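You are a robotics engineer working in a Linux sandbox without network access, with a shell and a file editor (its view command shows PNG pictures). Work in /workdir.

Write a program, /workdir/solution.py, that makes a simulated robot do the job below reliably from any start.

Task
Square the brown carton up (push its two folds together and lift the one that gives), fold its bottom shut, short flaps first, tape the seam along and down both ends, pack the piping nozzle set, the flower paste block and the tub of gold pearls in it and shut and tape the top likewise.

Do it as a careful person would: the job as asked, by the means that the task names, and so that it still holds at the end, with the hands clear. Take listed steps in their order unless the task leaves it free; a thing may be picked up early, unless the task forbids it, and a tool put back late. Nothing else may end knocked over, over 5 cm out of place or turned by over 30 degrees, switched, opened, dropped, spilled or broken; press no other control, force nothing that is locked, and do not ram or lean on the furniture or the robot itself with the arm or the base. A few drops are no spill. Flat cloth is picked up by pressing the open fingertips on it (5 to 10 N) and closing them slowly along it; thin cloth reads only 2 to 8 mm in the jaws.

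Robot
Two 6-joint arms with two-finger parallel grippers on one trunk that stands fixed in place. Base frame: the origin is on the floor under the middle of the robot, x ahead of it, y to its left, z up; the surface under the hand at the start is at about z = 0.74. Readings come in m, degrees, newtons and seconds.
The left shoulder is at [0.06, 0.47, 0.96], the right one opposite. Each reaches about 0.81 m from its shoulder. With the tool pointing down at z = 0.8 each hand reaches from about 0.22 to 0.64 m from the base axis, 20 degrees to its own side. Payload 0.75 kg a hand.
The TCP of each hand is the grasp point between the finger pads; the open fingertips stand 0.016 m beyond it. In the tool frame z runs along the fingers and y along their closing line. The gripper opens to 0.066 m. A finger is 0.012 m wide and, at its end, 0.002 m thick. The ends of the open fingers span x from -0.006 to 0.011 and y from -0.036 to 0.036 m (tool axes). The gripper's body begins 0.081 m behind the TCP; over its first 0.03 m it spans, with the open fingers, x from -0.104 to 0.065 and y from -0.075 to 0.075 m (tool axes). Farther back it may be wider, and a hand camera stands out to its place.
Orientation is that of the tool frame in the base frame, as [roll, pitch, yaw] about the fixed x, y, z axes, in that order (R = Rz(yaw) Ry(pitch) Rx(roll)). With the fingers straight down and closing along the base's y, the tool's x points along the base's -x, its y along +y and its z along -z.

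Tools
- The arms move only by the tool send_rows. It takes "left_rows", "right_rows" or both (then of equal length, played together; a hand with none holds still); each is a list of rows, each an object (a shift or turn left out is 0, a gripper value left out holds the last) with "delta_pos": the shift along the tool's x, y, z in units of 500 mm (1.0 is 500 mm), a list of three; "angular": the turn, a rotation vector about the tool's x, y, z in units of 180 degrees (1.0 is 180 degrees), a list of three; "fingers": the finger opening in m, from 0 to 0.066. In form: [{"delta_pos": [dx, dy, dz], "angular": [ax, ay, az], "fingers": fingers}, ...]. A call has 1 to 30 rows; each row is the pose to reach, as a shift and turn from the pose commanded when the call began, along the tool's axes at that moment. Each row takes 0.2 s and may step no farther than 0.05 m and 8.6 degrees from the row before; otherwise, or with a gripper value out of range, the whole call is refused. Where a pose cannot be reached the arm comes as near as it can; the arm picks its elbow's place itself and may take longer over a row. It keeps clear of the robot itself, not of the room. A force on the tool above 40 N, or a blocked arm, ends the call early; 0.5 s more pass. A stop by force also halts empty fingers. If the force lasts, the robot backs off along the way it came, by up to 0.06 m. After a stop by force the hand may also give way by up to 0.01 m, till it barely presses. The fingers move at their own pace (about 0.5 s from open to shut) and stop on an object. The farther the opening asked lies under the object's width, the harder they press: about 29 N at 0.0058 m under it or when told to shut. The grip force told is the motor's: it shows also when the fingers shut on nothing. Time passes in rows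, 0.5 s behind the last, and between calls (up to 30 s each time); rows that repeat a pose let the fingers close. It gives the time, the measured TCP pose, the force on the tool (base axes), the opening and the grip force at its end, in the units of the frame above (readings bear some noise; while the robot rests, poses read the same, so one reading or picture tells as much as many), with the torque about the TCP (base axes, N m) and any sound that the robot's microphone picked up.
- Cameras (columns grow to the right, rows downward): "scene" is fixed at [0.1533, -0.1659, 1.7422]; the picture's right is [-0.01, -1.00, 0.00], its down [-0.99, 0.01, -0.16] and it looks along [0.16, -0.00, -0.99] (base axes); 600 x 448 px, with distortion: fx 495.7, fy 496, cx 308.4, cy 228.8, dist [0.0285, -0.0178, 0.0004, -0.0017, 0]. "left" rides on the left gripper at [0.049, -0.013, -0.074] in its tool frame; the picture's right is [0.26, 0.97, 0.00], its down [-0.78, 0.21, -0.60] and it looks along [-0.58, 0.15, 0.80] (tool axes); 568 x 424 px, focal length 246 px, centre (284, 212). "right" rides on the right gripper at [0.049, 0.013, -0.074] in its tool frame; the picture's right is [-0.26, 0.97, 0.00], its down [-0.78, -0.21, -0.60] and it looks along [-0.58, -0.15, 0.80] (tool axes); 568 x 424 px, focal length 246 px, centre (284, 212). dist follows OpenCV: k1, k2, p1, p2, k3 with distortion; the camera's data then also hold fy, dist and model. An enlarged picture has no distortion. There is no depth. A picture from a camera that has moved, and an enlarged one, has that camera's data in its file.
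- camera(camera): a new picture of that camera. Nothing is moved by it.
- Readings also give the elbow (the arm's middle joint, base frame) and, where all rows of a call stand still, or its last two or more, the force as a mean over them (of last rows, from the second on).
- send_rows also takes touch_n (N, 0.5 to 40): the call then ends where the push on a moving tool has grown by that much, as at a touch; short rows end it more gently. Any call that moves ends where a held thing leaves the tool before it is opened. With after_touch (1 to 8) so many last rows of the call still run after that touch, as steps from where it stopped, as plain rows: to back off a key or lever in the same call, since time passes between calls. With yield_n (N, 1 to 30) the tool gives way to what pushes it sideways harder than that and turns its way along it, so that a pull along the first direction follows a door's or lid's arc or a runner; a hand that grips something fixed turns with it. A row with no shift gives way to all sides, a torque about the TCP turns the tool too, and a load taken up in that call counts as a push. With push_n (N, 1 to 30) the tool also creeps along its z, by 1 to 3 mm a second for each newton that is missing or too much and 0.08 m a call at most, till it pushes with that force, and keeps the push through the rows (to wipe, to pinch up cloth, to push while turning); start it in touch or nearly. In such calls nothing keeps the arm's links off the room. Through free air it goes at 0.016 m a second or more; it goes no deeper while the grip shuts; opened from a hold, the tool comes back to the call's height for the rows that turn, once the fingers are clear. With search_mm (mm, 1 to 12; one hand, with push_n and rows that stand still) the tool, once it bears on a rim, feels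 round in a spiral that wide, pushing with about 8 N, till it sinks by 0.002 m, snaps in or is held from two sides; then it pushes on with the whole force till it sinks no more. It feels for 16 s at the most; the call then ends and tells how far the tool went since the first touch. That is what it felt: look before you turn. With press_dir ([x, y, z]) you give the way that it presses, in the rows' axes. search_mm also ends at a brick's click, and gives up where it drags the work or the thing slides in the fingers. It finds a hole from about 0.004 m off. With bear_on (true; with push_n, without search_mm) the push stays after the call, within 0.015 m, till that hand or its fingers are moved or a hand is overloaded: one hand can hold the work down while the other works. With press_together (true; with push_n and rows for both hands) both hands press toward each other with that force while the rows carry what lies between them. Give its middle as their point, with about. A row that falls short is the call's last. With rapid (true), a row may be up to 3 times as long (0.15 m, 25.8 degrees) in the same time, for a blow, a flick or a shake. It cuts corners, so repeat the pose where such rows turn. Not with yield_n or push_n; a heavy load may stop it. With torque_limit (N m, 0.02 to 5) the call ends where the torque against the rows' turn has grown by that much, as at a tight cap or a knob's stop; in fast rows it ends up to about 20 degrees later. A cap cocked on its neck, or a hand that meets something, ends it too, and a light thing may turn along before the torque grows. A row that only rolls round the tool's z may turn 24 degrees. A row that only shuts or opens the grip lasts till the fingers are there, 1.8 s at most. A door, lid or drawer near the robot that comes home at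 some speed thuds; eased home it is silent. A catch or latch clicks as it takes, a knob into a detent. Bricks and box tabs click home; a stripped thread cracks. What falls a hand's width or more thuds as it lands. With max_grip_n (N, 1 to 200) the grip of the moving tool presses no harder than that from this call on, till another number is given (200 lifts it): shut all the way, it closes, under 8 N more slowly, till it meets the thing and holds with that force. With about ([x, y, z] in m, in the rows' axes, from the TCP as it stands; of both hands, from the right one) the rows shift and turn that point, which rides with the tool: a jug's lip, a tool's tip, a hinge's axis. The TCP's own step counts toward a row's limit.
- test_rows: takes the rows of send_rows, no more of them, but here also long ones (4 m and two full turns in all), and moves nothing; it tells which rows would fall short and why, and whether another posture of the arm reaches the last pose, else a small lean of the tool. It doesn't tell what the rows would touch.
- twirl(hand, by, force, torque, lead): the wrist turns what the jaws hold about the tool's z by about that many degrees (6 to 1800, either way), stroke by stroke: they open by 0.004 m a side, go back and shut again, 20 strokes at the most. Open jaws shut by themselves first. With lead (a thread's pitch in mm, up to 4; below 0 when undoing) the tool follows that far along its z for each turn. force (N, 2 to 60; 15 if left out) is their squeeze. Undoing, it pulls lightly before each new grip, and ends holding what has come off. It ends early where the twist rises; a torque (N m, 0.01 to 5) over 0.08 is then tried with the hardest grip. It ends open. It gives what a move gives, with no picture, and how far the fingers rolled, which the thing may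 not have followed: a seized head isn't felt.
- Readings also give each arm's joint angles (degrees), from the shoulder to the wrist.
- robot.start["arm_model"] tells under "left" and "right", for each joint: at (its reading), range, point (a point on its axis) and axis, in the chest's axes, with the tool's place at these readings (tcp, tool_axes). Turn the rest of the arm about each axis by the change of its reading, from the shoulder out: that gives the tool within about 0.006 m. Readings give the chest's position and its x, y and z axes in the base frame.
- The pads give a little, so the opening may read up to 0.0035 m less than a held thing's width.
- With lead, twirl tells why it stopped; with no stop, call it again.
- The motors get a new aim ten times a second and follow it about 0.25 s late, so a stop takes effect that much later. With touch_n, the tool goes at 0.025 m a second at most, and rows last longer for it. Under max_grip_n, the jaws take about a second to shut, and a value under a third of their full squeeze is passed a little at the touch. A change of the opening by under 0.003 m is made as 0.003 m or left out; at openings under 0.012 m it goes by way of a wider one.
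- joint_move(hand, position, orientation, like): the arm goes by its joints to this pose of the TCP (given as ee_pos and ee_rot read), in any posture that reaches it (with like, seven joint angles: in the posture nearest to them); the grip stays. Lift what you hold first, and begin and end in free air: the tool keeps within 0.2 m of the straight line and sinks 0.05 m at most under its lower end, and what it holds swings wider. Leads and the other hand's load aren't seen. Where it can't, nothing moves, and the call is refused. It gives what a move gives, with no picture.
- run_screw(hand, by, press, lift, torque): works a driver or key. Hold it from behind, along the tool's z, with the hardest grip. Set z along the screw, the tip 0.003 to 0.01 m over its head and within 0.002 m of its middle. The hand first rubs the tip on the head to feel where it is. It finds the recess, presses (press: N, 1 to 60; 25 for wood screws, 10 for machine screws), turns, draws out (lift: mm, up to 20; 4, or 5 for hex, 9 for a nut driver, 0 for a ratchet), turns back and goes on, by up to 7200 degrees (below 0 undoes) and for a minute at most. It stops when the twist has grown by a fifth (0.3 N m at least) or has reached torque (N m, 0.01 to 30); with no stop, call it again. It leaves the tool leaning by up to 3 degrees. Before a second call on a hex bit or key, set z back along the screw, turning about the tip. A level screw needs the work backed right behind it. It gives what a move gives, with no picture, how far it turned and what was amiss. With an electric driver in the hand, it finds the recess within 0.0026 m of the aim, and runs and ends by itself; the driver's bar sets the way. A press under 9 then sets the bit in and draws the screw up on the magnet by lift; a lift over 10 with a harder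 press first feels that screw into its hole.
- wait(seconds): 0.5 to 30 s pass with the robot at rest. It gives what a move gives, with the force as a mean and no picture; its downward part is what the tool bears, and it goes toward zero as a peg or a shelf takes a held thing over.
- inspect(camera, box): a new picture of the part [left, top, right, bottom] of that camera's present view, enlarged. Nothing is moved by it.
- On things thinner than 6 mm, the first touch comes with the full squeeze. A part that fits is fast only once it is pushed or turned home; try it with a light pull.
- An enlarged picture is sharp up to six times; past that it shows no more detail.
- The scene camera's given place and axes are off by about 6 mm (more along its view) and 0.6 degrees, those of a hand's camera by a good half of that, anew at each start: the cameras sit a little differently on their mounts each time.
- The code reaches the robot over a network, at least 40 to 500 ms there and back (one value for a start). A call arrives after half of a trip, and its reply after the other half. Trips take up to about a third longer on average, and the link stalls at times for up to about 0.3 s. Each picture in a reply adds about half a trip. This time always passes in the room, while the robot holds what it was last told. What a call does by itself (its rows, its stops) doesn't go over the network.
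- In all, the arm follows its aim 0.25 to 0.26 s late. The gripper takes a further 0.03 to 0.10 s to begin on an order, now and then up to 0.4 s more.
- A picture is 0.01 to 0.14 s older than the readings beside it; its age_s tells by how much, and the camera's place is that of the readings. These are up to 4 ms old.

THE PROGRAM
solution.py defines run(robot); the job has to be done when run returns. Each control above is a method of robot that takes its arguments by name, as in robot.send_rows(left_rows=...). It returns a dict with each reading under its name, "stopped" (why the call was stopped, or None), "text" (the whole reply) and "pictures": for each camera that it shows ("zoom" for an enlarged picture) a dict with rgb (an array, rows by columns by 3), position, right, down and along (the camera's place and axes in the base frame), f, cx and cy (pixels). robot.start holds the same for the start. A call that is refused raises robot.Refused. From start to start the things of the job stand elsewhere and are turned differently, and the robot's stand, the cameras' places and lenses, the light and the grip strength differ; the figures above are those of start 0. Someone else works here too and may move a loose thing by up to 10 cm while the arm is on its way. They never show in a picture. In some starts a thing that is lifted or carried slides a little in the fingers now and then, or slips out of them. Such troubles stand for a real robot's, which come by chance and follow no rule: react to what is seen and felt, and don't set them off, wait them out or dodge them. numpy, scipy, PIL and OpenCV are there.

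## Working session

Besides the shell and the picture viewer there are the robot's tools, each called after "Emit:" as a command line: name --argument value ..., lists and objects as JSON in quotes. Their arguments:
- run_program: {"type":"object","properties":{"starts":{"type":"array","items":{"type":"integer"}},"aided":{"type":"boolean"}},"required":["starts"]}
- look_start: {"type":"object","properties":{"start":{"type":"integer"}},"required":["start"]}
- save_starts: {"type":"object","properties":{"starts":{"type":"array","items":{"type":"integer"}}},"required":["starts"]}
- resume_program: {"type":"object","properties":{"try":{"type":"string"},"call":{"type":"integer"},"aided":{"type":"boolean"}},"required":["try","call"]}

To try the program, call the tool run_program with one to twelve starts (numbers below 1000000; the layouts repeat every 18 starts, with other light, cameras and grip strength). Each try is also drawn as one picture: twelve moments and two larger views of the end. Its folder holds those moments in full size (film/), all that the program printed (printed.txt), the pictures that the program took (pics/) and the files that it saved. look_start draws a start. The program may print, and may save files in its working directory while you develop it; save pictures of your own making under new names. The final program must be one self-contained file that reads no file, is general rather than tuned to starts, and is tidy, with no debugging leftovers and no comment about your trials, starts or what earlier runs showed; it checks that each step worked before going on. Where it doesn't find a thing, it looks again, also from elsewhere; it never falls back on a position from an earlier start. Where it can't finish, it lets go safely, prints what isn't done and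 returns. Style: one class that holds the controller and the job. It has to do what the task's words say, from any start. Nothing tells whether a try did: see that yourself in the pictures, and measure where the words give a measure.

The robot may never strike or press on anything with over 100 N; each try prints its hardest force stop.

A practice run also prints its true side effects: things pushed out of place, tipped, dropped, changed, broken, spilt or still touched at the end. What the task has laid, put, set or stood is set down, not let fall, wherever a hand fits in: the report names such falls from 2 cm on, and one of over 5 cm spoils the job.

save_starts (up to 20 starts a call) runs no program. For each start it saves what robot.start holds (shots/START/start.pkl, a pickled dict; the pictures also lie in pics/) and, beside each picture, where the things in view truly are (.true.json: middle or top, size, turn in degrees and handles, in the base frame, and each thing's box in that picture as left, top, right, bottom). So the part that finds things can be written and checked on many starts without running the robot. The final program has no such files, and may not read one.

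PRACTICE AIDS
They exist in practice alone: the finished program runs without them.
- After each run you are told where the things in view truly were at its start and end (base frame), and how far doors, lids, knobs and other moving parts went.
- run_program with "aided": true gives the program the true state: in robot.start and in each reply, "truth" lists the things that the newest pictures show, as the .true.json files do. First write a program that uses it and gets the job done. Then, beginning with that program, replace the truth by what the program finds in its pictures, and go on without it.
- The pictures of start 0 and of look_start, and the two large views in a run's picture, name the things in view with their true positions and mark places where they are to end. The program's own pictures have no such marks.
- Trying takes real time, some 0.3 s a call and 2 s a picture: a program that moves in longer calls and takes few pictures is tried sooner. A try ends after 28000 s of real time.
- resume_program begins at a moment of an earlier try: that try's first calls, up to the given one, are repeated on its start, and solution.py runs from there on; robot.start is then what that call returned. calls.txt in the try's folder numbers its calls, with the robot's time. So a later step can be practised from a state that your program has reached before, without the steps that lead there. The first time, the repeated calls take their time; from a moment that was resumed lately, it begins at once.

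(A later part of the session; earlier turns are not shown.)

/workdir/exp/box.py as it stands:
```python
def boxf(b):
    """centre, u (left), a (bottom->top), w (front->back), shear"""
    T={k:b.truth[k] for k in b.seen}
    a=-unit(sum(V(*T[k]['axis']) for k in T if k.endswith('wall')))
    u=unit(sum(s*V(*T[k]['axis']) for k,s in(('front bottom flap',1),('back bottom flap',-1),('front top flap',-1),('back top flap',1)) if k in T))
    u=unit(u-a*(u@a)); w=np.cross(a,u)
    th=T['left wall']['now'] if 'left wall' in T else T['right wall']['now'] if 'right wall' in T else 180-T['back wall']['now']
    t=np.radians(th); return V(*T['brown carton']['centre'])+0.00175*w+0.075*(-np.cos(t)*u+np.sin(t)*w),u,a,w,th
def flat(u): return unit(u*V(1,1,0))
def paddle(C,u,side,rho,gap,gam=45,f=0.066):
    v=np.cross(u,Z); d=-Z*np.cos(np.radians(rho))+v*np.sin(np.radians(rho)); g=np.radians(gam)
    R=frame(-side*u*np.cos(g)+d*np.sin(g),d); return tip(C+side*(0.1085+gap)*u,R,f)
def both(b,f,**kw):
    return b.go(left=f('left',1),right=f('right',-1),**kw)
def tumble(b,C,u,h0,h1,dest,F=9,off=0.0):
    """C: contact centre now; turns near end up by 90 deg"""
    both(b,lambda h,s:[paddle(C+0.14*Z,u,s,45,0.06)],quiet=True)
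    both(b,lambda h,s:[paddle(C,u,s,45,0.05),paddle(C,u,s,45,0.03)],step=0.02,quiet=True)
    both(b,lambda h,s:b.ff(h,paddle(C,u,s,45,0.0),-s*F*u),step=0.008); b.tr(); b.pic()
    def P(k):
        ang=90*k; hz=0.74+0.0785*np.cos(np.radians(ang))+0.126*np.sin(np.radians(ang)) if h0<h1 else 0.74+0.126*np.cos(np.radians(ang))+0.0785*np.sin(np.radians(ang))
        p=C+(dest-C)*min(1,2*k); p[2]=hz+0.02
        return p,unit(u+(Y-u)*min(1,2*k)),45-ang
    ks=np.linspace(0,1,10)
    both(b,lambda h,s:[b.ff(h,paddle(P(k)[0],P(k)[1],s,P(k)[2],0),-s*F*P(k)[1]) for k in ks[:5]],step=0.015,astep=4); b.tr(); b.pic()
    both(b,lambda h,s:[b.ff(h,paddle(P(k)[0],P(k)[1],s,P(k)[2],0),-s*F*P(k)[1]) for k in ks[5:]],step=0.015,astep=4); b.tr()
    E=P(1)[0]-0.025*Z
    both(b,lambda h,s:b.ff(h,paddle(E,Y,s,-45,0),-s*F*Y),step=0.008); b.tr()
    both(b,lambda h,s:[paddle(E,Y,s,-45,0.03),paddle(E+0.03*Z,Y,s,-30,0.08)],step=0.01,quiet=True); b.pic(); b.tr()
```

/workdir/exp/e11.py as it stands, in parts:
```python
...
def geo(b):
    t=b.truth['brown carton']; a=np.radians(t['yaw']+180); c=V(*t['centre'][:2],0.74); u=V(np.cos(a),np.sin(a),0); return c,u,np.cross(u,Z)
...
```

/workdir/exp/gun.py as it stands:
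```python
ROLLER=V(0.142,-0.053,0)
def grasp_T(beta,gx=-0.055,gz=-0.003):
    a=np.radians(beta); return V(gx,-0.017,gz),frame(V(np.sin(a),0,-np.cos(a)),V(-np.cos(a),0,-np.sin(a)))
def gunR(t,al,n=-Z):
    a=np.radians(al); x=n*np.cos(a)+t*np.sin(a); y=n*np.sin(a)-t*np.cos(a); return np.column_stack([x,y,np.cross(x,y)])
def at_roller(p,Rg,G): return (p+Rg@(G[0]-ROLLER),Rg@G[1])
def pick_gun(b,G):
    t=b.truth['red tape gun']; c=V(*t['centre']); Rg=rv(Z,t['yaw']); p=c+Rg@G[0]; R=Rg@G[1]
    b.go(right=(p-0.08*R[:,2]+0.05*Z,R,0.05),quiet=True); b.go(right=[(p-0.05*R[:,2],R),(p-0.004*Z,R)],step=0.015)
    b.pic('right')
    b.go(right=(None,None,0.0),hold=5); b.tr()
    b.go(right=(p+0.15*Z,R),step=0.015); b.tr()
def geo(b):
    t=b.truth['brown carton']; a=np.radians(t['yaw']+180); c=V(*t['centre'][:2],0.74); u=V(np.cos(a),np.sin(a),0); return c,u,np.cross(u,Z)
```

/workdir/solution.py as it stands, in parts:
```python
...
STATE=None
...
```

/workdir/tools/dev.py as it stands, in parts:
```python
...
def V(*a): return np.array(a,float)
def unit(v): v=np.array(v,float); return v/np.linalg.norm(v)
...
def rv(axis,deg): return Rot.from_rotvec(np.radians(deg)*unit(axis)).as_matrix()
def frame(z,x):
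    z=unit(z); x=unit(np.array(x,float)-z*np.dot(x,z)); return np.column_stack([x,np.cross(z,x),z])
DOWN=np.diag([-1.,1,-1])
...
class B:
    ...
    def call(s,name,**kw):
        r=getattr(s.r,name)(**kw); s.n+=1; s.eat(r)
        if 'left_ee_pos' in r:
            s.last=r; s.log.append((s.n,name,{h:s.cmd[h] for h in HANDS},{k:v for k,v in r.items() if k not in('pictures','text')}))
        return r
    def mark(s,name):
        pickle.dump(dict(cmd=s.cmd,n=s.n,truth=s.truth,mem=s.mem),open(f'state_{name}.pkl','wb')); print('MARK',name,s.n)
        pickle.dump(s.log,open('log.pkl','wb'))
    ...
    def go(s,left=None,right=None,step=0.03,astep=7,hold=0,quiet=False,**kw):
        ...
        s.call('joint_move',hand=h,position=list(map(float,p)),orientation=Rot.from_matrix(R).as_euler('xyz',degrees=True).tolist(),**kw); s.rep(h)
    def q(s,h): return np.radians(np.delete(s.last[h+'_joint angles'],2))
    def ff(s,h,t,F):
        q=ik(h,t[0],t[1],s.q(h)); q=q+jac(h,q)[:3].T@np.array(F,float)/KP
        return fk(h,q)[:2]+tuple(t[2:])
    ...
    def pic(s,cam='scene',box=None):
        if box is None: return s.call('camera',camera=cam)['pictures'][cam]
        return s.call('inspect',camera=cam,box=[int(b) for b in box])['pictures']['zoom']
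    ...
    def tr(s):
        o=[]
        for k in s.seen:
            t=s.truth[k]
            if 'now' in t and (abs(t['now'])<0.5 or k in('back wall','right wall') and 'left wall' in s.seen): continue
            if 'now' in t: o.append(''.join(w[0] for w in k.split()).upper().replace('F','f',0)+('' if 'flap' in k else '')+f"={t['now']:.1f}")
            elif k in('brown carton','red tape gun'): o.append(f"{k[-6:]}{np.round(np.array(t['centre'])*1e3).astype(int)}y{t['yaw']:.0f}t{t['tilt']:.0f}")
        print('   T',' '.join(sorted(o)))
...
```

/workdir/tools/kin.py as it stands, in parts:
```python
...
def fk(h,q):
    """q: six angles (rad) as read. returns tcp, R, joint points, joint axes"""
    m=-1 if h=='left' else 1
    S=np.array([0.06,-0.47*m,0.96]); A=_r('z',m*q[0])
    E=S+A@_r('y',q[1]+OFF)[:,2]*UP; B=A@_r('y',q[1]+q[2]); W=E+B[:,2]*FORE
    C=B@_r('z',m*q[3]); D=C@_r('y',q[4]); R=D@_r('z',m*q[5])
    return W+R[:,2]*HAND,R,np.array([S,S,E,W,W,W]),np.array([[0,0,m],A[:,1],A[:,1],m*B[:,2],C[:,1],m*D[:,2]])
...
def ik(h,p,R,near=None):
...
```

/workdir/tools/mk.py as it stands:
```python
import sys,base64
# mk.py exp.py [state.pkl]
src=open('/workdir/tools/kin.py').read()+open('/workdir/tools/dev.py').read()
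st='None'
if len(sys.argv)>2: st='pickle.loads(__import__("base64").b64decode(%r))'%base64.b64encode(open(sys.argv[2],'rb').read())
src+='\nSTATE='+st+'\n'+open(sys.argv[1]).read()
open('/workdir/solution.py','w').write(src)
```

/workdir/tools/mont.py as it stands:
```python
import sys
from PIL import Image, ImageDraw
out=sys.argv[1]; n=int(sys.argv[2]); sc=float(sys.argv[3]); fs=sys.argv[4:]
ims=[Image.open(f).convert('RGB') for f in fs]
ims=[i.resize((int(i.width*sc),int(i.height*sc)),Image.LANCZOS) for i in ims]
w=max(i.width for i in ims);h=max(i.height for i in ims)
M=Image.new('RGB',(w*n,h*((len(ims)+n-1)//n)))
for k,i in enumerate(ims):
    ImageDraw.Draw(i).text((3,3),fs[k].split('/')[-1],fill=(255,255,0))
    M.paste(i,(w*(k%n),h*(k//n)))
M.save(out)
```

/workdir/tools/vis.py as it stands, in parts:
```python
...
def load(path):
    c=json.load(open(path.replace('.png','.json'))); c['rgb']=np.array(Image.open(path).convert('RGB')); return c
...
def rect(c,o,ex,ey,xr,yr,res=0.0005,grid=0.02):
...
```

```bash
cd /workdir; python3 - <<'EOF'
s=open('tools/dev.py').read()
s=s.replace("    def q(s,h):",'''    def jgo(s,left=None,right=None,**kw):
        W={h:w for h,w in(('left',left),('right',right)) if w is not None}; Q={}
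        for h,w in W.items():
            q0=ik(h,*s.cmd[h],s.q(h)); q0=s.q(h) if q0 is None else q0
            Q[h]=(q0,ik(h,w[0],w[1]))
        n=int(max(np.abs(b-a).max() for a,b in Q.values())/0.1)+1
        return s.go(**{h:[fk(h,a+(b-a)*k/n)[:2]+tuple(W[h][2:]) for k in range(1,n+1)] for h,(a,b) in Q.items()},step=0.049,astep=8.5,**kw)
    def q(s,h):''')
open('tools/dev.py','w').write(s)
s=open('exp/box.py').read()
s=s[:s.index('def tumble')]+'''def tumble(b,C,u,h0,h1,dest,F=9,r0=20):
    """C: contact centre now; turns near end up by 90 deg"""
    b.jgo(**{h:paddle(C+0.16*Z,u,s,0,0.08) for h,s in(('left',1),('right',-1))})
    both(b,lambda h,s:[paddle(C,u,s,r0,0.06),paddle(C,u,s,r0,0.03)],step=0.02,quiet=True)
    both(b,lambda h,s:b.ff(h,paddle(C,u,s,r0,0.0),-s*F*u),step=0.008); b.tr(); b.pic()
    def P(k):
        ang=90*k; hz=0.74+h0*np.cos(np.radians(ang))+h1*np.sin(np.radians(ang))
        p=C+(dest-C)*min(1,2*k); p[2]=hz+0.02
        return p,unit(u+(Y-u)*min(1,2*k)),r0-ang
    ks=np.linspace(0,1,10)
    both(b,lambda h,s:[b.ff(h,paddle(P(k)[0],P(k)[1],s,P(k)[2],0),-s*F*P(k)[1]) for k in ks[:5]],step=0.015,astep=4); b.tr(); b.pic()
    both(b,lambda h,s:[b.ff(h,paddle(P(k)[0],P(k)[1],s,P(k)[2],0),-s*F*P(k)[1]) for k in ks[5:]],step=0.015,astep=4); b.tr()
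    E=P(1)[0]-0.025*Z
    both(b,lambda h,s:b.ff(h,paddle(E,Y,s,r0-90,0),-s*F*Y),step=0.008); b.tr(); b.pic()
    both(b,lambda h,s:[paddle(E,Y,s,r0-90,0.03),paddle(E+0.05*Z,Y,s,-30,0.08)],step=0.015,quiet=True); b.pic(); b.tr()
'''
open('exp/box.py','w').write(s)
EOF
cat exp/gun.py exp/box.py > exp/e11.py; cat >> exp/e11.py <<'EOF'
def run(robot):
    b=B(robot,STATE); b.n=34; b.pic(); c,u,v=geo(b)
    p,R=b.cmd['right']
    b.go(right=[(p+0.03*Z-0.03*u,R),(p+0.06*Z-0.12*u,R),(p+0.16*Z-0.2*u,R)],left=(V(0.4,0.15,1.0),None),step=0.015); b.tr()
    b.call('wait',seconds=3); b.pic(); b.tr(); b.mark('a')
    C,u,a,w,th=boxf(b); u=flat(u); print(C,u,th)
    tumble(b,C,u,0.0785,0.126,V(0.4,-0.04,0),r0=15); b.mark('b')
EOF
cat > /tmp/t.py <<'EOF'
exec(open('/workdir/tools/kin.py').read()+open('/workdir/tools/dev.py').read()+open('/workdir/exp/box.py').read())
for h,s in(('left',1),('right',-1)):
    for cx,cy,rho,z in((0.47,-0.18,0,0.98),(0.47,-0.18,15,0.82),(0.43,-0.1,-10,0.9),(0.4,-0.04,-30,0.9),(0.4,-0.04,-75,0.87)):
        p,R,f=paddle(V(cx,cy,z),unit(V(-0.19,1,0)) if cx>0.45 else Y,s,rho,0); q=ik(h,p,R); print(cy,h,rho,None if q is None else np.degrees(q).round())
EOF
python3 /tmp/t.py; python3 tools/mk.py exp/e11.py
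```

```text
-0.18 left 0 [ 48.  39.  55.  29.  50. -43.]
-0.18 left 15 [ 51.  46.  75.  38.  16. -66.]
-0.1 left -10 [ 38.  36.  76.  51.  55. -74.]
-0.04 left -30 [ 31.  35.  83.  57.  70. -71.]
-0.04 left -75 [ 27.  60.  60.  72.  99. -44.]
-0.18 right 0 [   4.   23.   83.   45.   84. -105.]
-0.18 right 15 [   4.   32.  104.   60.   56. -144.]
-0.1 right -10 [ 16.  21. 103.  53.  63. -98.]
-0.04 right -30 [ 22.  29.  93.  55.  74. -79.]
-0.04 right -75 [ 19.  54.  73.  66. 103. -52.]
```

Emit:
resume_program --try "014_start15" --call 34 --aided true

```text
start 15: the program ran to its end; ended at 99 s after 15 calls; force stops 0; side effects: kit gun was pushed out of place; picture: runs/015_start15/film.png
truly, at the start (base frame, m): brown carton middle [0.429, 0.009, 0.742], turned -82.0 degrees; piping nozzle set middle [0.338, 0.259, 0.76], turned -52.0 degrees; brown carton inside top [0.385, 0.002, 0.818], turned -82.0 degrees; flower paste block middle [0.457, 0.253, 0.757], turned 19.0 degrees; tub of gold pearls middle [0.557, 0.218, 0.772], turned -65.0 degrees; brown carton back bottom flap middle [0.363, -0.153, 0.751], turned to 0.0 degrees (shut 90.0, open 0.0); brown carton back wall middle [0.451, -0.14, 0.751], turned to 178.0 degrees (shut 90.0, open 0.0); brown carton front bottom flap middle [0.341, -0.004, 0.742], turned to 0.0 degrees (shut 90.0, open 0.0); brown carton left bottom flap middle [0.34, 0.026, 0.748], turned to 0.0 degrees (shut 90.0, open 0.0); brown carton left wall middle [0.424, 0.038, 0.748], turned to 2.0 degrees (shut 90.0, open 0.0); brown carton back top flap middle [0.539, -0.127, 0.751], turned to 0.0 degrees (shut 90.0, open 0.0); brown carton front top flap middle [0.517, 0.022, 0.742], turned to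 0.0 degrees (shut 90.0, open 0.0); brown carton left top flap middle [0.508, 0.051, 0.748], turned to 0.0 degrees (shut 90.0, open 0.0); red tape gun middle [0.421, -0.368, 0.769], turned 25.0 degrees; carton leaflet middle [0.738, -0.047, 0.873], turned -94.0 degrees
truly, at the end (base frame, m): brown carton middle [0.399, 0.085, 0.742], turned -87.0 degrees; piping nozzle set middle [0.338, 0.259, 0.76], turned -52.0 degrees; brown carton inside top [0.355, 0.083, 0.818], turned -87.0 degrees; flower paste block middle [0.458, 0.254, 0.757], turned 19.0 degrees; tub of gold pearls middle [0.557, 0.218, 0.772], turned -65.0 degrees; brown carton left wall middle [0.397, 0.128, 0.786], turned to 32.9 degrees (shut 90.0, open 0.0); brown carton left top flap middle [0.482, 0.132, 0.787], turned to -1.1 degrees (shut 90.0, open 0.0); brown carton left bottom flap middle [0.312, 0.124, 0.786], turned to 0.0 degrees (shut 90.0, open 0.0); brown carton right wall middle [0.407, -0.084, 0.783], turned to 32.9 degrees (shut 90.0, open 0.0); brown carton back wall middle [0.405, -0.041, 0.827], turned to 147.1 degrees (shut 90.0, open 0.0); brown carton right bottom flap middle [0.322, -0.088, 0.783], turned to -0.2 degrees (shut 90.0, open 0.0); brown carton front top flap middle [0.488, 0.089, 0.742], turned to 0.8 degrees (shut 90.0, open 0.0); brown carton front bottom flap middle [0.31, 0.081, 0.742], turned to 0.0 degrees (shut 90.0, open 0.0); brown carton right top flap middle [0.492, -0.08, 0.782], turned to -1.4 degrees (shut 90.0, open 0.0); brown carton back bottom flap middle [0.316, -0.045, 0.827], turned to 0.3 degrees (shut 90.0, open 0.0); brown carton back top flap middle [0.494, -0.037, 0.826], turned to 1.2 degrees (shut 90.0, open 0.0)
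truly, parts that move: brown carton back bottom flap turns from 90 (shut) to 0 (open) degrees: 0 at the start, 0 to 0.3 on the way, 0.3 at the end; brown carton back wall turns from 90 (shut) to 0 (open) degrees: 178 at the start, 45 to 178 on the way, 147.1 at the end; brown carton front bottom flap turns from 90 (shut) to 0 (open) degrees: 0 at the start, 0 to 0.1 on the way, 0 at the end; brown carton left bottom flap turns from 90 (shut) to 0 (open) degrees: 0 at the start, 0 to 0 on the way, 0 at the end; brown carton left wall turns from 90 (shut) to 0 (open) degrees: 2 at the start, 2 to 135 on the way, 32.9 at the end; brown carton back top flap turns from 90 (shut) to 0 (open) degrees: 0 at the start, 0 to 1.2 on the way, 1.2 at the end; brown carton front top flap turns from 90 (shut) to 0 (open) degrees: 0 at the start, 0 to 1 on the way, 0.8 at the end; brown carton left top flap turns from 90 (shut) to 0 (open) degrees: 0 at the start, -1.2 to 0 on the way, -1.1 at the end
36 L p[398 154 998] e[-2  4 -2] a[0.1 0.5 0.2] F[ 2 -1 -3] o2.1 q[ 30   4 108  48  45  13]
36 R p[ 509 -337  996] e[ -5  12 -27] a[-0.8  2.9  0.4] F[ 1  0 -3] o0.0 q[ 8 23 72 20 87 -2]
   T LW=87.2 carton[ 478 -183  742]y-79t0 pe gun[ 444 -529  769]y38t0
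   T LW=87.2 carton[ 478 -183  742]y-79t0 pe gun[ 444 -529  769]y38t0
MARK a 38
[ 0.4787 -0.1866  0.8187] [-0.1807  0.9835  0.    ] 87.2
39 L p[440  13 999] e[-3  5  7] a[-0.3 -0.3  0. ] F[-6  6 -2] o65.9 q[ 42  25  77  38  45 -57]
39 R p[ 510 -371  980] e[ -4  11 -12] a[-0.8  0.6  0.5] F[0 1 2] o65.9 q[  -4   27   78   42   90 -111]
41 L p[442 -80 845] e[4 9 5] a[ 0.3 -0.3  0.5] F[-8 11  3] o65.9 q[ 52  47  72  36  17 -65]
41 R p[ 477 -278  815] e[ -5  -4 -20] a[-1.   2.3 -1.4] F[ 5 -4 -2] o65.9 q[   6   35  103   61   57 -143]
   T LW=44.5 carton[ 476 -146  771]y-72t16
43 L p[399  44 915] e[ 2  2 -3] a[ 0.2 -0.2  0.2] F[ 7 -5 -3] o65.9 q[ 35  34  82  57  64 -72]
43 R p[ 397 -150  900] e[ -8   3 -18] a[-1.4  1.   0.6] F[-5 -4  0] o65.9 q[ 24  29  95  55  71 -84]
   T LW=44.3 carton[415 -18 787]y-95t26
45 L p[402  62 899] e[3 5 8] a[ 0.2 -0.6  0.5] F[-8  6  3] o65.9 q[ 29  56  61  73  98 -42]
45 R p[ 396 -135  875] e[ -7   3 -16] a[-1.1  0.7  0.5] F[-5 -4  2] o65.9 q[ 23  53  74  67 101 -52]
   T BTF=1.1 FTF=1.0 LTF=-1.2 LW=20.9 RTF=-1.4 carton[399  57 786]y-88t25
46 L p[402  62 878] e[ 3  4 11] a[-0.3 -0.1  0.3] F[-8  7  5] o65.7 q[ 29  59  60  74  98 -44]
46 R p[ 396 -134  852] e[ -7   3 -14] a[-1.1  1.3  0.2] F[-6 -5  3] o65.9 q[ 22  56  73  67 100 -53]
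   T BTF=1.1 FTF=1.0 LTF=-1.2 LW=10.2 RTF=-1.4 carton[397  75 786]y-88t25
   T BTF=1.2 FTF=0.8 LTF=-1.1 LW=32.9 carton[399  85 742]y-87t0 pe gun[ 444 -529  769]y38t0
MARK b 49
```

```bash
cd /workdir; R=$(ls -d runs/* | tail -1); python3 tools/mont.py out/m.png 3 0.75 $(ls $R/pics/*.png | tail -6)
```

```text
(no output)
```

View /workdir/out/m.png

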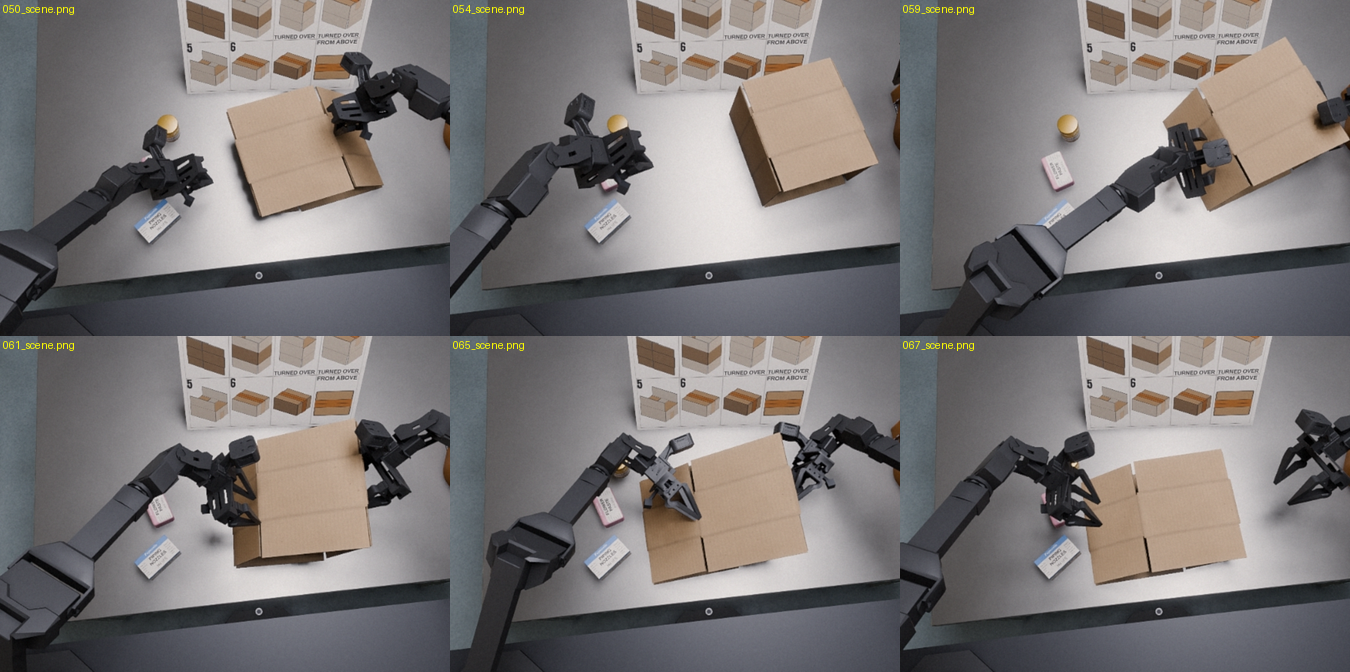

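```bash
cd /workdir
cat tools/vis.py; python3 tools/mont.py out/m.png 6 0.42 $(for i in $(seq 0 17); do echo shots/$i/pics/000_scene.png; done)
```

```text
import numpy as np, json, cv2
from PIL import Image
from scipy.spatial.transform import Rotation as Rot
def load(path):
    c=json.load(open(path.replace('.png','.json'))); c['rgb']=np.array(Image.open(path).convert('RGB')); return c
def proj(c,P):
    d=np.asarray(P,float)-np.array(c['position']); z=d@np.array(c['along']); x=d@np.array(c['right'])/z; y=d@np.array(c['down'])/z
    if 'dist' in c:
        k1,k2,p1,p2,k3=c['dist']; r=x*x+y*y; g=1+k1*r+k2*r*r+k3*r**3
        x,y=x*g+2*p1*x*y+p2*(r+2*x*x),y*g+p1*(r+2*y*y)+2*p2*x*y
    return np.stack([c['f']*x+c['cx'],c.get('fy',c['f'])*y+c['cy']],-1)
def rect(c,o,ex,ey,xr,yr,res=0.0005,grid=0.02):
    xs=np.arange(xr[0],xr[1],res); ys=np.arange(yr[1],yr[0],-res)
    X,Y=np.meshgrid(xs,ys); P=np.array(o)+X[...,None]*np.array(ex)+Y[...,None]*np.array(ey)
    uv=proj(c,P).astype(np.float32)
    im=cv2.remap(c['rgb'],uv[...,0],uv[...,1],cv2.INTER_CUBIC)
    if grid:
        ov=im.copy()
        for g in np.arange(np.ceil(xr[0]/grid)*grid,xr[1],grid):
            u=int(round((g-xr[0])/res)); cv2.line(ov,(u,0),(u,im.shape[0]),(0,255,0),1); cv2.putText(ov,str(int(round(g*1000))),(u+1,10),0,0.35,(0,0,255),1); cv2.putText(im,str(int(round(g*1000))),(u+1,10),0,0.35,(0,0,255),1)
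        for g in np.arange(np.ceil(yr[0]/grid)*grid,yr[1],grid):
            v=int(round((yr[1]-g)/res)); cv2.line(ov,(0,v),(im.shape[1],v),(0,255,0),1); cv2.putText(ov,str(int(round(g*1000))),(0,v-1),0,0.35,(0,0,255),1); cv2.putText(im,str(int(round(g*1000))),(0,v-1),0,0.35,(0,0,255),1)
        im=cv2.addWeighted(im,0.7,ov,0.3,0)
    return im
```

View /workdir/out/m.png

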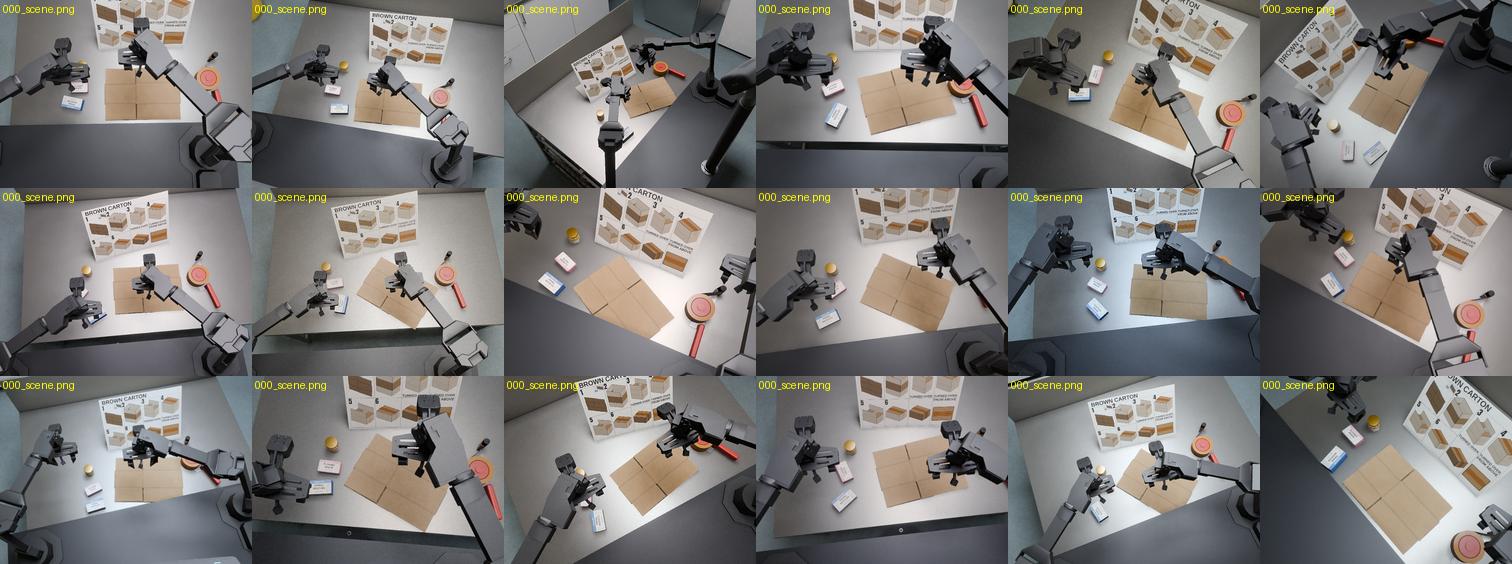

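```bash
cd /workdir; cat > /tmp/t.py <<'EOF'
import sys; sys.path.insert(0,'tools'); from vis import *
ims=[]
for i in range(18):
    c=load(f'shots/{i}/pics/000_scene.png')
    im=rect(c,(0,0,0.74),(0,-1,0),(1,0,0),(-0.75,0.8),(0.1,0.85),res=0.0042,grid=0.1)
    cv2.putText(im,str(i),(330,170),0,0.6,(255,0,0),2); ims.append(im)
    T={t['name']:t for t in json.load(open(f'shots/{i}/pics/000_scene.true.json'))['things']}
    print(i,*[f"{n[:4]}({T[n]['centre'][0]*1e3:.0f},{T[n]['centre'][1]*1e3:.0f},{T[n]['yaw']:.0f})" for n in('brown carton','carton leaflet','red tape gun','piping nozzle set','flower paste block','tub of gold pearls') if n in T])
ims+=[ims[0]*0]*2
Image.fromarray(np.vstack([np.hstack(ims[i:i+4]) for i in range(0,20,4)])).save('out/m.png')
EOF
python3 /tmp/t.py
```

```text
0 brow(320,-150,-90) cart(640,-225,-90) red (345,-545,10) pipi(276,102,77) flow(350,75,-90) tub (445,55,-90)
1 brow(361,-90,-87) cart(698,-216,-87) red (387,-444,2) pipi(277,89,-81) flow(379,150,-91) tub (520,115,-116)
2 brow(411,-183,-121) cart(704,-187,-99) red (406,-515,4) pipi(297,88,-96) flow(410,108,78) tub (509,83,-73)
3 brow(396,-130,-75) red (427,-450,13) pipi(320,71,-23) flow(437,96,-63) tub (553,106,-63)
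4 brow(361,-96,-90) cart(682,-145,-96) red (415,-482,-2) pipi(286,167,114) flow(398,140,-172) tub (491,114,-91)
5 brow(320,-50,-90) cart(640,-125,-90) pipi(230,166,-111) flow(336,212,-60) tub (445,155,-90)
6 cart(758,-135,-79) red (456,-496,16) pipi(331,64,118) flow(442,145,-42) tub (561,100,-102)
7 cart(795,-191,-79) red (502,-554,14) pipi(406,11,168) flow(519,45,-83) tub (600,86,-97)
8 brow(318,-72,-119) cart(579,-124,-92) red (335,-440,1) pipi(239,158,-105) flow(346,152,69) tub (466,174,-113)
9 brow(395,-206,-121) cart(701,-301,-89) red (393,-547,13) pipi(283,86,-71) flow(405,45,-61) tub (494,50,-99)
10 brow(352,-18,-100) cart(708,-68,-92) red (389,-362,20) pipi(284,248,39) flow(398,242,-127) tub (494,216,-70)
11 brow(320,-100,-90) cart(640,-175,-90) red (345,-495,10) pipi(239,66,-116) flow(366,84,67) tub (445,105,-90)
12 brow(346,-27,-103) cart(630,-135,-91) red (349,-373,22) pipi(243,197,-85) flow(334,194,-75) tub (435,198,-106)
13 cart(726,-250,-85) red (429,-577,14) pipi(354,29,-83) flow(439,5,-93) tub (525,2,-73)
14 brow(357,-128,-79) cart(704,-239,-101) red (374,-508,23) pipi(286,131,-15) flow(407,136,154) tub (513,115,-90)
15 brow(429,9,-82) cart(738,-47,-94) red (421,-368,25) pipi(338,259,-52) flow(457,253,19) tub (557,218,-65)
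16 pipi(307,209,14) flow(420,137,74) tub (502,130,-94)
17 brow(320,-100,-90) cart(640,-175,-90) red (345,-495,10) pipi(230,92,-169) flow(350,125,-90) tub (445,105,-90)
```

View /workdir/out/m.png

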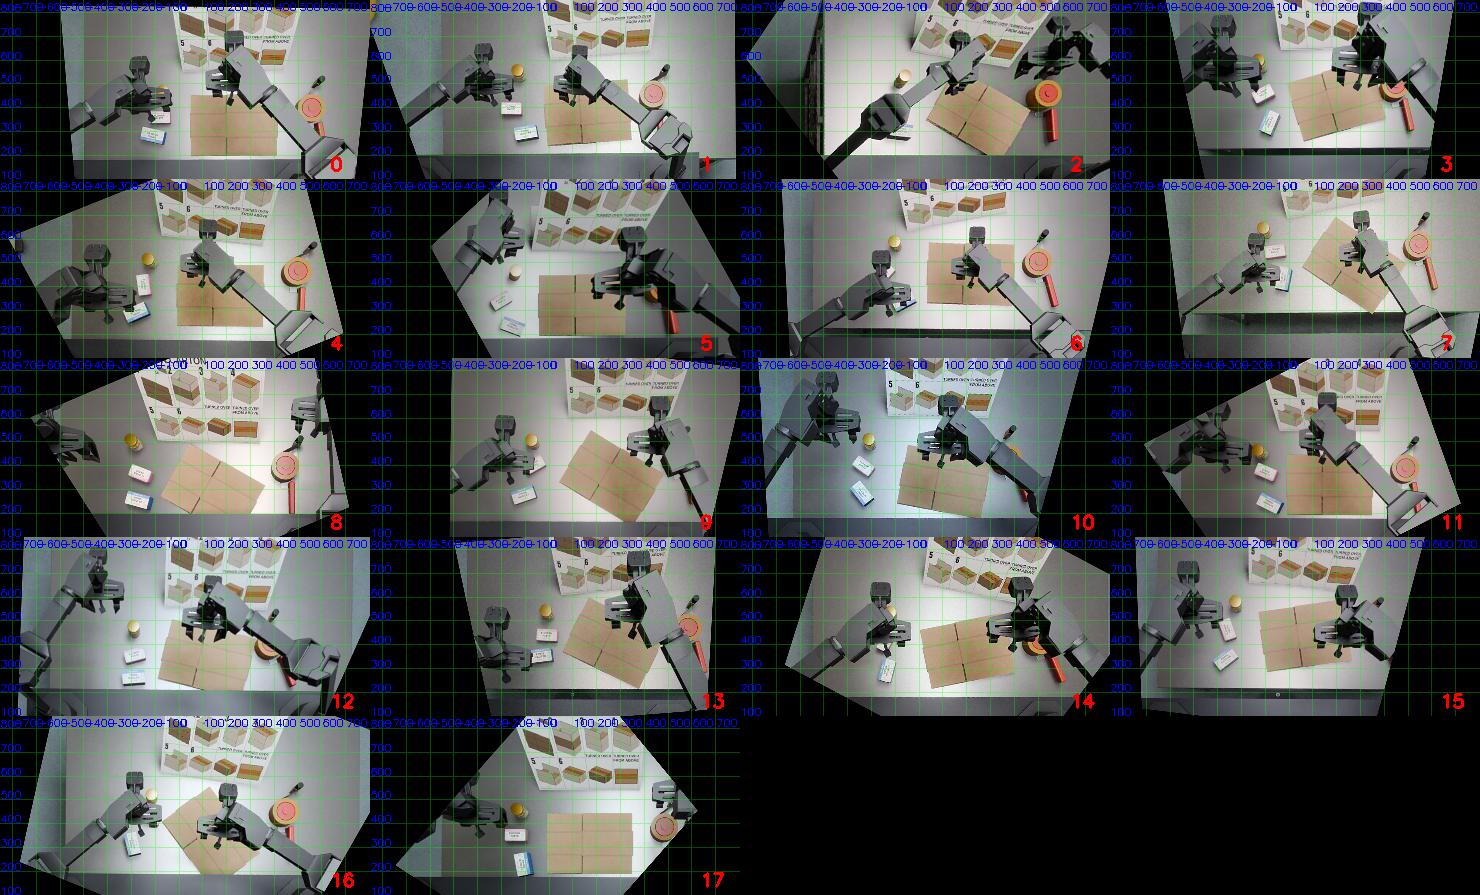

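```bash
cd /workdir; cat > /tmp/t.py <<'EOF'
import sys; sys.path.insert(0,'tools'); from vis import *
A=[];B=[]
for i in (0,1,2,4,5,8,9,10,11,12,14,16,17):
    c=load(f'shots/{i}/pics/000_scene.png')
    im=rect(c,(0,0,0.74),(0,-1,0),(1,0,0),(-0.2,0.35),(0.12,0.26),res=0.001,grid=0).astype(float).mean(2)
    g=np.median(im[:-2]-im[2:],axis=1); k=g.argmax(); x=0.26-(k+1)*0.001
    p=c['position']; t=(x-p[0])/(p[2]-0.74); print(i,np.round(p,3),round(x,3),round(t,3)); A.append([1,t]);B.append(x)
s=np.linalg.lstsq(np.array(A),np.array(B),rcond=None)[0]; print('edge x',s[0],'height',s[1],np.round(np.array(A)@s-B,3))
EOF
python3 /tmp/t.py
```

```text
0 [ 0.153 -0.166  1.742] 0.182 0.029
1 [-0.081 -0.203  2.055] 0.208 0.22
2 [-0.223  0.669  2.117] 0.2 0.307
4 [ 0.176 -0.154  1.714] 0.174 -0.002
5 [0.108 0.246 1.692] 0.183 0.079
8 [ 0.06  -0.289  1.725] 0.198 0.14
9 [ 0.195 -0.142  1.752] 0.165 -0.03
10 [0.109 0.068 1.709] 0.179 0.072
11 [ 0.145 -0.24   1.71 ] 0.178 0.034
12 [-0.132  0.102  2.02 ] 0.211 0.268
14 [0.168 0.018 1.71 ] 0.179 0.012
16 [0.058 0.087 2.013] 0.188 0.102
17 [ 0.146 -0.324  1.693] 0.175 0.03
edge x 0.17441377767879992 height 0.12101208427822718 [-0.004 -0.007  0.012  0.     0.001 -0.007  0.006  0.004  0.001 -0.004
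 -0.003 -0.001  0.003]
```

```bash
cd /workdir
cat >> exp/box.py <<'EOF'
def pinchR(u,rho,psi,sx):
    v=np.cross(u,Z); d=-Z*np.cos(np.radians(rho))+v*np.sin(np.radians(rho)); g=np.radians(psi)
    return frame(d*np.cos(g)+u*np.sin(g),sx*u)
EOF
cat > /tmp/t.py <<'EOF'
exec(open('/workdir/tools/kin.py').read()+open('/workdir/tools/dev.py').read()+open('/workdir/exp/box.py').read())
for sx in(1,-1):
 for psi in(0,20):
  print(sx,psi)
  for p,rho in(((0.2,-0.05,0.94),45),((0.25,-0.05,0.89),45),((0.3,-0.05,0.89),45),((0.3,-0.05,0.92),55),((0.35,-0.05,0.99),30),((0.45,-0.02,1.0),-10),((0.45,-0.02,0.96),0),((0.45,-0.02,1.04),0)):
        q=ik('right',V(*p),pinchR(Y,rho,psi,sx)); print('  ',p,rho,None if q is None else np.degrees(q).round())
EOF
python3 /tmp/t.py
```

```text
1 0
   (0.2, -0.05, 0.94) 45 [  90.   19.   99.  -49.   71. -159.]
   (0.25, -0.05, 0.89) 45 [  83.   25.  101.  -53.   61. -157.]
   (0.3, -0.05, 0.89) 45 [  77.   26.   99.  -55.   57. -161.]
   (0.3, -0.05, 0.92) 55 [  80.   25.  100.  -64.   63. -154.]
   (0.35, -0.05, 0.99) 30 [ 66.  22.  79. -29.  69. 164.]
   (0.45, -0.02, 1.0) -10 None
   (0.45, -0.02, 0.96) 0 None
   (0.45, -0.02, 1.04) 0 None
1 20
   (0.2, -0.05, 0.94) 45 [  89.    9.  116.  -63.   48. -147.]
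   (0.25, -0.05, 0.89) 45 [  81.   16.  118.  -74.   39. -139.]
   (0.3, -0.05, 0.89) 45 [  73.   18.  115.  -76.   33. -143.]
   (0.3, -0.05, 0.92) 55 [  76.   16.  116.  -86.   42. -137.]
   (0.35, -0.05, 0.99) 30 [ 61.  11.  96. -22.  42. 158.]
   (0.45, -0.02, 1.0) -10 None
   (0.45, -0.02, 0.96) 0 [ 44.  42.  47.  15.  77. 133.]
   (0.45, -0.02, 1.04) 0 None
-1 0
   (0.2, -0.05, 0.94) 45 [ 90.  19.  99. -49.  71.  21.]
   (0.25, -0.05, 0.89) 45 [ 83.  25. 101. -53.  61.  23.]
   (0.3, -0.05, 0.89) 45 [ 77.  26.  99. -55.  57.  19.]
   (0.3, -0.05, 0.92) 55 [ 80.  25. 100. -64.  63.  26.]
   (0.35, -0.05, 0.99) 30 [ 66.  22.  79. -29.  69. -16.]
   (0.45, -0.02, 1.0) -10 None
   (0.45, -0.02, 0.96) 0 None
   (0.45, -0.02, 1.04) 0 None
-1 20
   (0.2, -0.05, 0.94) 45 [ 89.   9. 116. -63.  48.  33.]
   (0.25, -0.05, 0.89) 45 [ 81.  16. 118. -74.  39.  41.]
   (0.3, -0.05, 0.89) 45 [ 73.  18. 115. -76.  33.  37.]
   (0.3, -0.05, 0.92) 55 [ 76.  16. 116. -86.  42.  43.]
   (0.35, -0.05, 0.99) 30 [ 61.  11.  96. -22.  42. -22.]
   (0.45, -0.02, 1.0) -10 None
   (0.45, -0.02, 0.96) 0 [ 44.  42.  47.  15.  77. -47.]
   (0.45, -0.02, 1.04) 0 None
```

```bash
cd /workdir; cat exp/gun.py exp/box.py > exp/e12.py; cat >> exp/e12.py <<'EOF'
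def run(robot):
    b=B(robot,STATE); b.pic(); C,u,a,w,th=boxf(b); u=flat(u); v=np.cross(u,Z)
    Hn=C+0.075*Z+0.002*Z-0.051*v-0.02*u
    D=lambda r,v: -Z*np.cos(np.radians(r))+v*np.sin(np.radians(r))
    R=pinchR(u,50,20,-1); P=Hn-0.05*v
    b.jgo(right=(P-0.07*v+0.03*Z,R,0.066),left=(V(0.3,0.25,1.0),rv(X,-30)@DOWN,0.066))
    b.go(right=[(P-0.06*v+0.004*Z,R),(P+0.004*Z,R)],step=0.015); b.pic('right'); b.tr()
    b.go(right=(Hn-0.055*D(55,v),pinchR(u,55,20,-1),0.0),step=0.006,hold=3); b.tr()
    b.go(right=(V(0.33,-0.08,1.0),pinchR(Y,35,20,-1)),step=0.015); b.pic(); b.tr()
    b.go(right=(V(0.43,-0.04,1.0),pinchR(Y,-5,20,-1)),step=0.015); b.pic(); b.tr()
    print(boxf(b))
    b.go(right=(V(0.45,-0.04,0.968),pinchR(Y,-3,20,-1)),step=0.008); b.tr()
    b.go(right=(None,None,0.05),hold=3); b.tr()
    b.go(right=(V(0.43,-0.09,1.03),pinchR(Y,5,30,-1)),step=0.015); b.pic(); b.tr(); print(boxf(b))
    b.mark('a')
EOF
python3 tools/mk.py exp/e12.py runs/015_start15/state_a.pkl
```

```text
(no output)
```

Emit:
resume_program --try "015_start15" --call 38 --aided true

```text
start 15: the program ran to its end; ended at 98 s after 13 calls; force stops 0; side effects: kit gun was pushed out of place; kit carton back bottom is still touched; picture: runs/016_start15/film.png
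truly, at the start (base frame, m): brown carton middle [0.429, 0.009, 0.742], turned -82.0 degrees; piping nozzle set middle [0.338, 0.259, 0.76], turned -52.0 degrees; brown carton inside top [0.385, 0.002, 0.818], turned -82.0 degrees; flower paste block middle [0.457, 0.253, 0.757], turned 19.0 degrees; tub of gold pearls middle [0.557, 0.218, 0.772], turned -65.0 degrees; brown carton back bottom flap middle [0.363, -0.153, 0.751], turned to 0.0 degrees (shut 90.0, open 0.0); brown carton back wall middle [0.451, -0.14, 0.751], turned to 178.0 degrees (shut 90.0, open 0.0); brown carton front bottom flap middle [0.341, -0.004, 0.742], turned to 0.0 degrees (shut 90.0, open 0.0); brown carton left bottom flap middle [0.34, 0.026, 0.748], turned to 0.0 degrees (shut 90.0, open 0.0); brown carton left wall middle [0.424, 0.038, 0.748], turned to 2.0 degrees (shut 90.0, open 0.0); brown carton back top flap middle [0.539, -0.127, 0.751], turned to 0.0 degrees (shut 90.0, open 0.0); brown carton front top flap middle [0.517, 0.022, 0.742], turned to 0.0 degrees (shut 90.0, open 0.0); brown carton left top flap middle [0.508, 0.051, 0.748], turned to 0.0 degrees (shut 90.0, open 0.0); red tape gun middle [0.421, -0.368, 0.769], turned 25.0 degrees; carton leaflet middle [0.738, -0.047, 0.873], turned -94.0 degrees
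truly, at the end (base frame, m): brown carton middle [0.412, -0.09, 0.801], turned -71.0 degrees; piping nozzle set middle [0.338, 0.259, 0.76], turned -52.0 degrees; brown carton inside top [0.412, -0.09, 0.89], turned -71.0 degrees; flower paste block middle [0.458, 0.254, 0.757], turned 19.0 degrees; tub of gold pearls middle [0.557, 0.218, 0.772], turned -65.0 degrees; brown carton back bottom flap middle [0.423, -0.089, 0.991], turned to -25.1 degrees (shut 90.0, open 0.0); brown carton back wall middle [0.485, -0.068, 0.934], turned to 91.1 degrees (shut 90.0, open 0.0); brown carton left bottom flap middle [0.344, -0.002, 0.91], turned to 0.0 degrees (shut 90.0, open 0.0); brown carton right bottom flap middle [0.414, -0.204, 0.91], turned to -0.0 degrees (shut 90.0, open 0.0); brown carton left wall middle [0.413, 0.022, 0.868], turned to 88.9 degrees (shut 90.0, open 0.0); brown carton right wall middle [0.484, -0.18, 0.868], turned to 88.9 degrees (shut 90.0, open 0.0); brown carton back top flap middle [0.558, -0.042, 0.89], turned to 0.0 degrees (shut 90.0, open 0.0); brown carton front bottom flap middle [0.339, -0.116, 0.845], turned to 0.1 degrees (shut 90.0, open 0.0); brown carton left top flap middle [0.483, 0.046, 0.826], turned to 1.3 degrees (shut 90.0, open 0.0); brown carton right top flap middle [0.554, -0.156, 0.825], turned to -1.4 degrees (shut 90.0, open 0.0); brown carton front top flap middle [0.486, -0.064, 0.759], turned to 2.8 degrees (shut 90.0, open 0.0)
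truly, parts that move: brown carton back bottom flap turns from 90 (shut) to 0 (open) degrees: 0 at the start, -51.2 to 0 on the way, -25.1 at the end; brown carton back wall turns from 90 (shut) to 0 (open) degrees: 178 at the start, 45 to 178 on the way, 91.1 at the end; brown carton front bottom flap turns from 90 (shut) to 0 (open) degrees: 0 at the start, 0 to 0.1 on the way, 0.1 at the end; brown carton left bottom flap turns from 90 (shut) to 0 (open) degrees: 0 at the start, 0 to 0 on the way, 0 at the end; brown carton left wall turns from 90 (shut) to 0 (open) degrees: 2 at the start, 2 to 135 on the way, 88.9 at the end; brown carton back top flap turns from 90 (shut) to 0 (open) degrees: 0 at the start, 0 to 0 on the way, 0 at the end; brown carton front top flap turns from 90 (shut) to 0 (open) degrees: 0 at the start, 0 to 7.9 on the way, 2.8 at the end; brown carton left top flap turns from 90 (shut) to 0 (open) degrees: 0 at the start, 0 to 1.3 on the way, 1.3 at the end
40 L p[ 300  251 1004] e[0 1 4] a[-0.9 -0.2  0.1] F[ 6 -3  0] o65.9 q[ 26 -15 122  32  62  13]
40 R p[ 308 -231  912] e[ -6   6 -13] a[-1.   0.7  0.4] F[ 2  5 -2] o65.9 q[  50  -12  152 -132   16   68]
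41 R p[ 372 -219  886] e[-11   5 -13] a[-1.   1.   0.7] F[-3 -3  0] o65.9 q[  40    3  142 -169   17   97]
   T LW=87.2 carton[ 478 -183  742]y-79t0 pe gun[ 444 -529  769]y38t0
43 R p[ 382 -216  911] e[ -5   7 -16] a[-1.7  0.9  0.8] F[ 4  4 -2] o6.5 q[  41    0  142 -164   18   90]
   T BBF=-20.7 FTF=3.1 LW=83.0 carton[ 478 -178  745]y-82t3 pe gun[ 444 -529  769]y38t0
44 R p[325 -77 986] e[ -5   3 -14] a[-1.   0.5  0.3] F[-1 -5  0] o6.9 q[ 64   5 107 -32  38 -12]
   T BBF=-23.4 FTF=5.7 LW=84.5 carton[351 -68 788]y-94t24
46 R p[419 -28 990] e[-11  12 -10] a[-0.4 -0.   1.2] F[-6 -5  2] o6.3 q[ 45  38  49  18  83 -46]
   T BBF=-51.2 FTF=7.0 LTF=1.1 LW=112.3 carton[373 -78 811]y-90t38
(array([ 0.4165, -0.0495,  0.8673]), array([0., 1., 0.]), array([ 0.7915, -0.    , -0.6112]), array([ 0.6112, -0.    ,  0.7915]), 112.3)
48 R p[424 -12 973] e[-26  28   5] a[1.2 0.2 1.2] F[ 0  8 19] o3.2 q[ 46  40  48  17  79 -46]
   T BBF=-50.5 FTF=7.9 LTF=1.3 LW=120.7 RTF=-1.8 carton[376 -79 815]y-90t40
49 R p[443 -32 954] e[ -7   8 -14] a[-0.7  0.7  0.6] F[-3 -1  2] o50.8 q[ 43  42  49  17  79 -48]
   T BBF=-28.2 FTF=6.1 LTF=1.2 LW=125.5 RTF=-1.5 carton[ 440 -118  817]y-66t41
50 R p[ 423  -79 1002] e[ -7  11 -28] a[-2.2  2.   0.7] F[7 6 0] o50.4 q[ 40  22  76  22  64 -58]
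   T BBF=-25.1 FTF=2.8 LTF=1.3 LW=88.9 RTF=-1.4 carton[412 -90 801]y-71t30
(array([ 0.4486, -0.0787,  0.8675]), array([-0.3329,  0.943 ,  0.001 ]), array([ 0.8173,  0.2891, -0.4984]), array([0.4702, 0.1651, 0.867 ]), 88.9)
MARK a 51
```

```bash
cd /workdir; R=$(ls -d runs/* | tail -1); python3 tools/mont.py out/m.png 4 0.62 $(ls $R/pics/*.png | tail -4)
```

```text
(no output)
```

View /workdir/out/m.png

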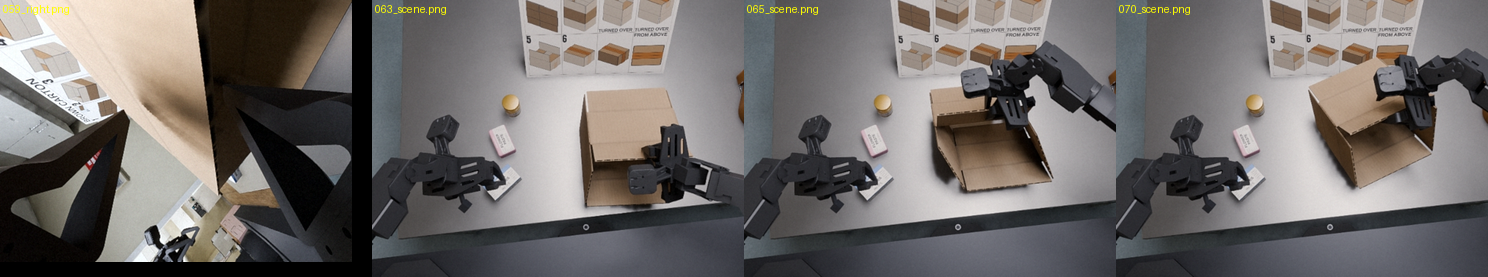

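```bash
cd /workdir; cat exp/gun.py exp/box.py > exp/e12.py; cat >> exp/e12.py <<'EOF'
def run(robot):
    b=B(robot,STATE); b.n=44; b.pic()
    b.go(right=(V(0.34,-0.08,1.08),pinchR(Y,20,20,-1)),step=0.015); b.tr()
    b.go(right=(V(0.40,-0.06,1.06),pinchR(Y,-10,20,-1)),step=0.015); b.pic(); b.tr()
    b.go(right=(V(0.42,-0.05,0.99),pinchR(Y,-10,20,-1)),step=0.008); b.tr()
    b.go(right=(V(0.43,-0.05,0.965),pinchR(Y,-3,20,-1)),step=0.008); b.tr()
    b.go(right=(None,None,0.04),hold=3); b.tr()
    b.go(right=(V(0.42,-0.1,1.06),pinchR(Y,5,30,-1)),step=0.015); b.pic(); b.tr(); print(boxf(b))
    b.mark('a')
EOF
python3 tools/mk.py exp/e12.py
```

```text
(no output)
```

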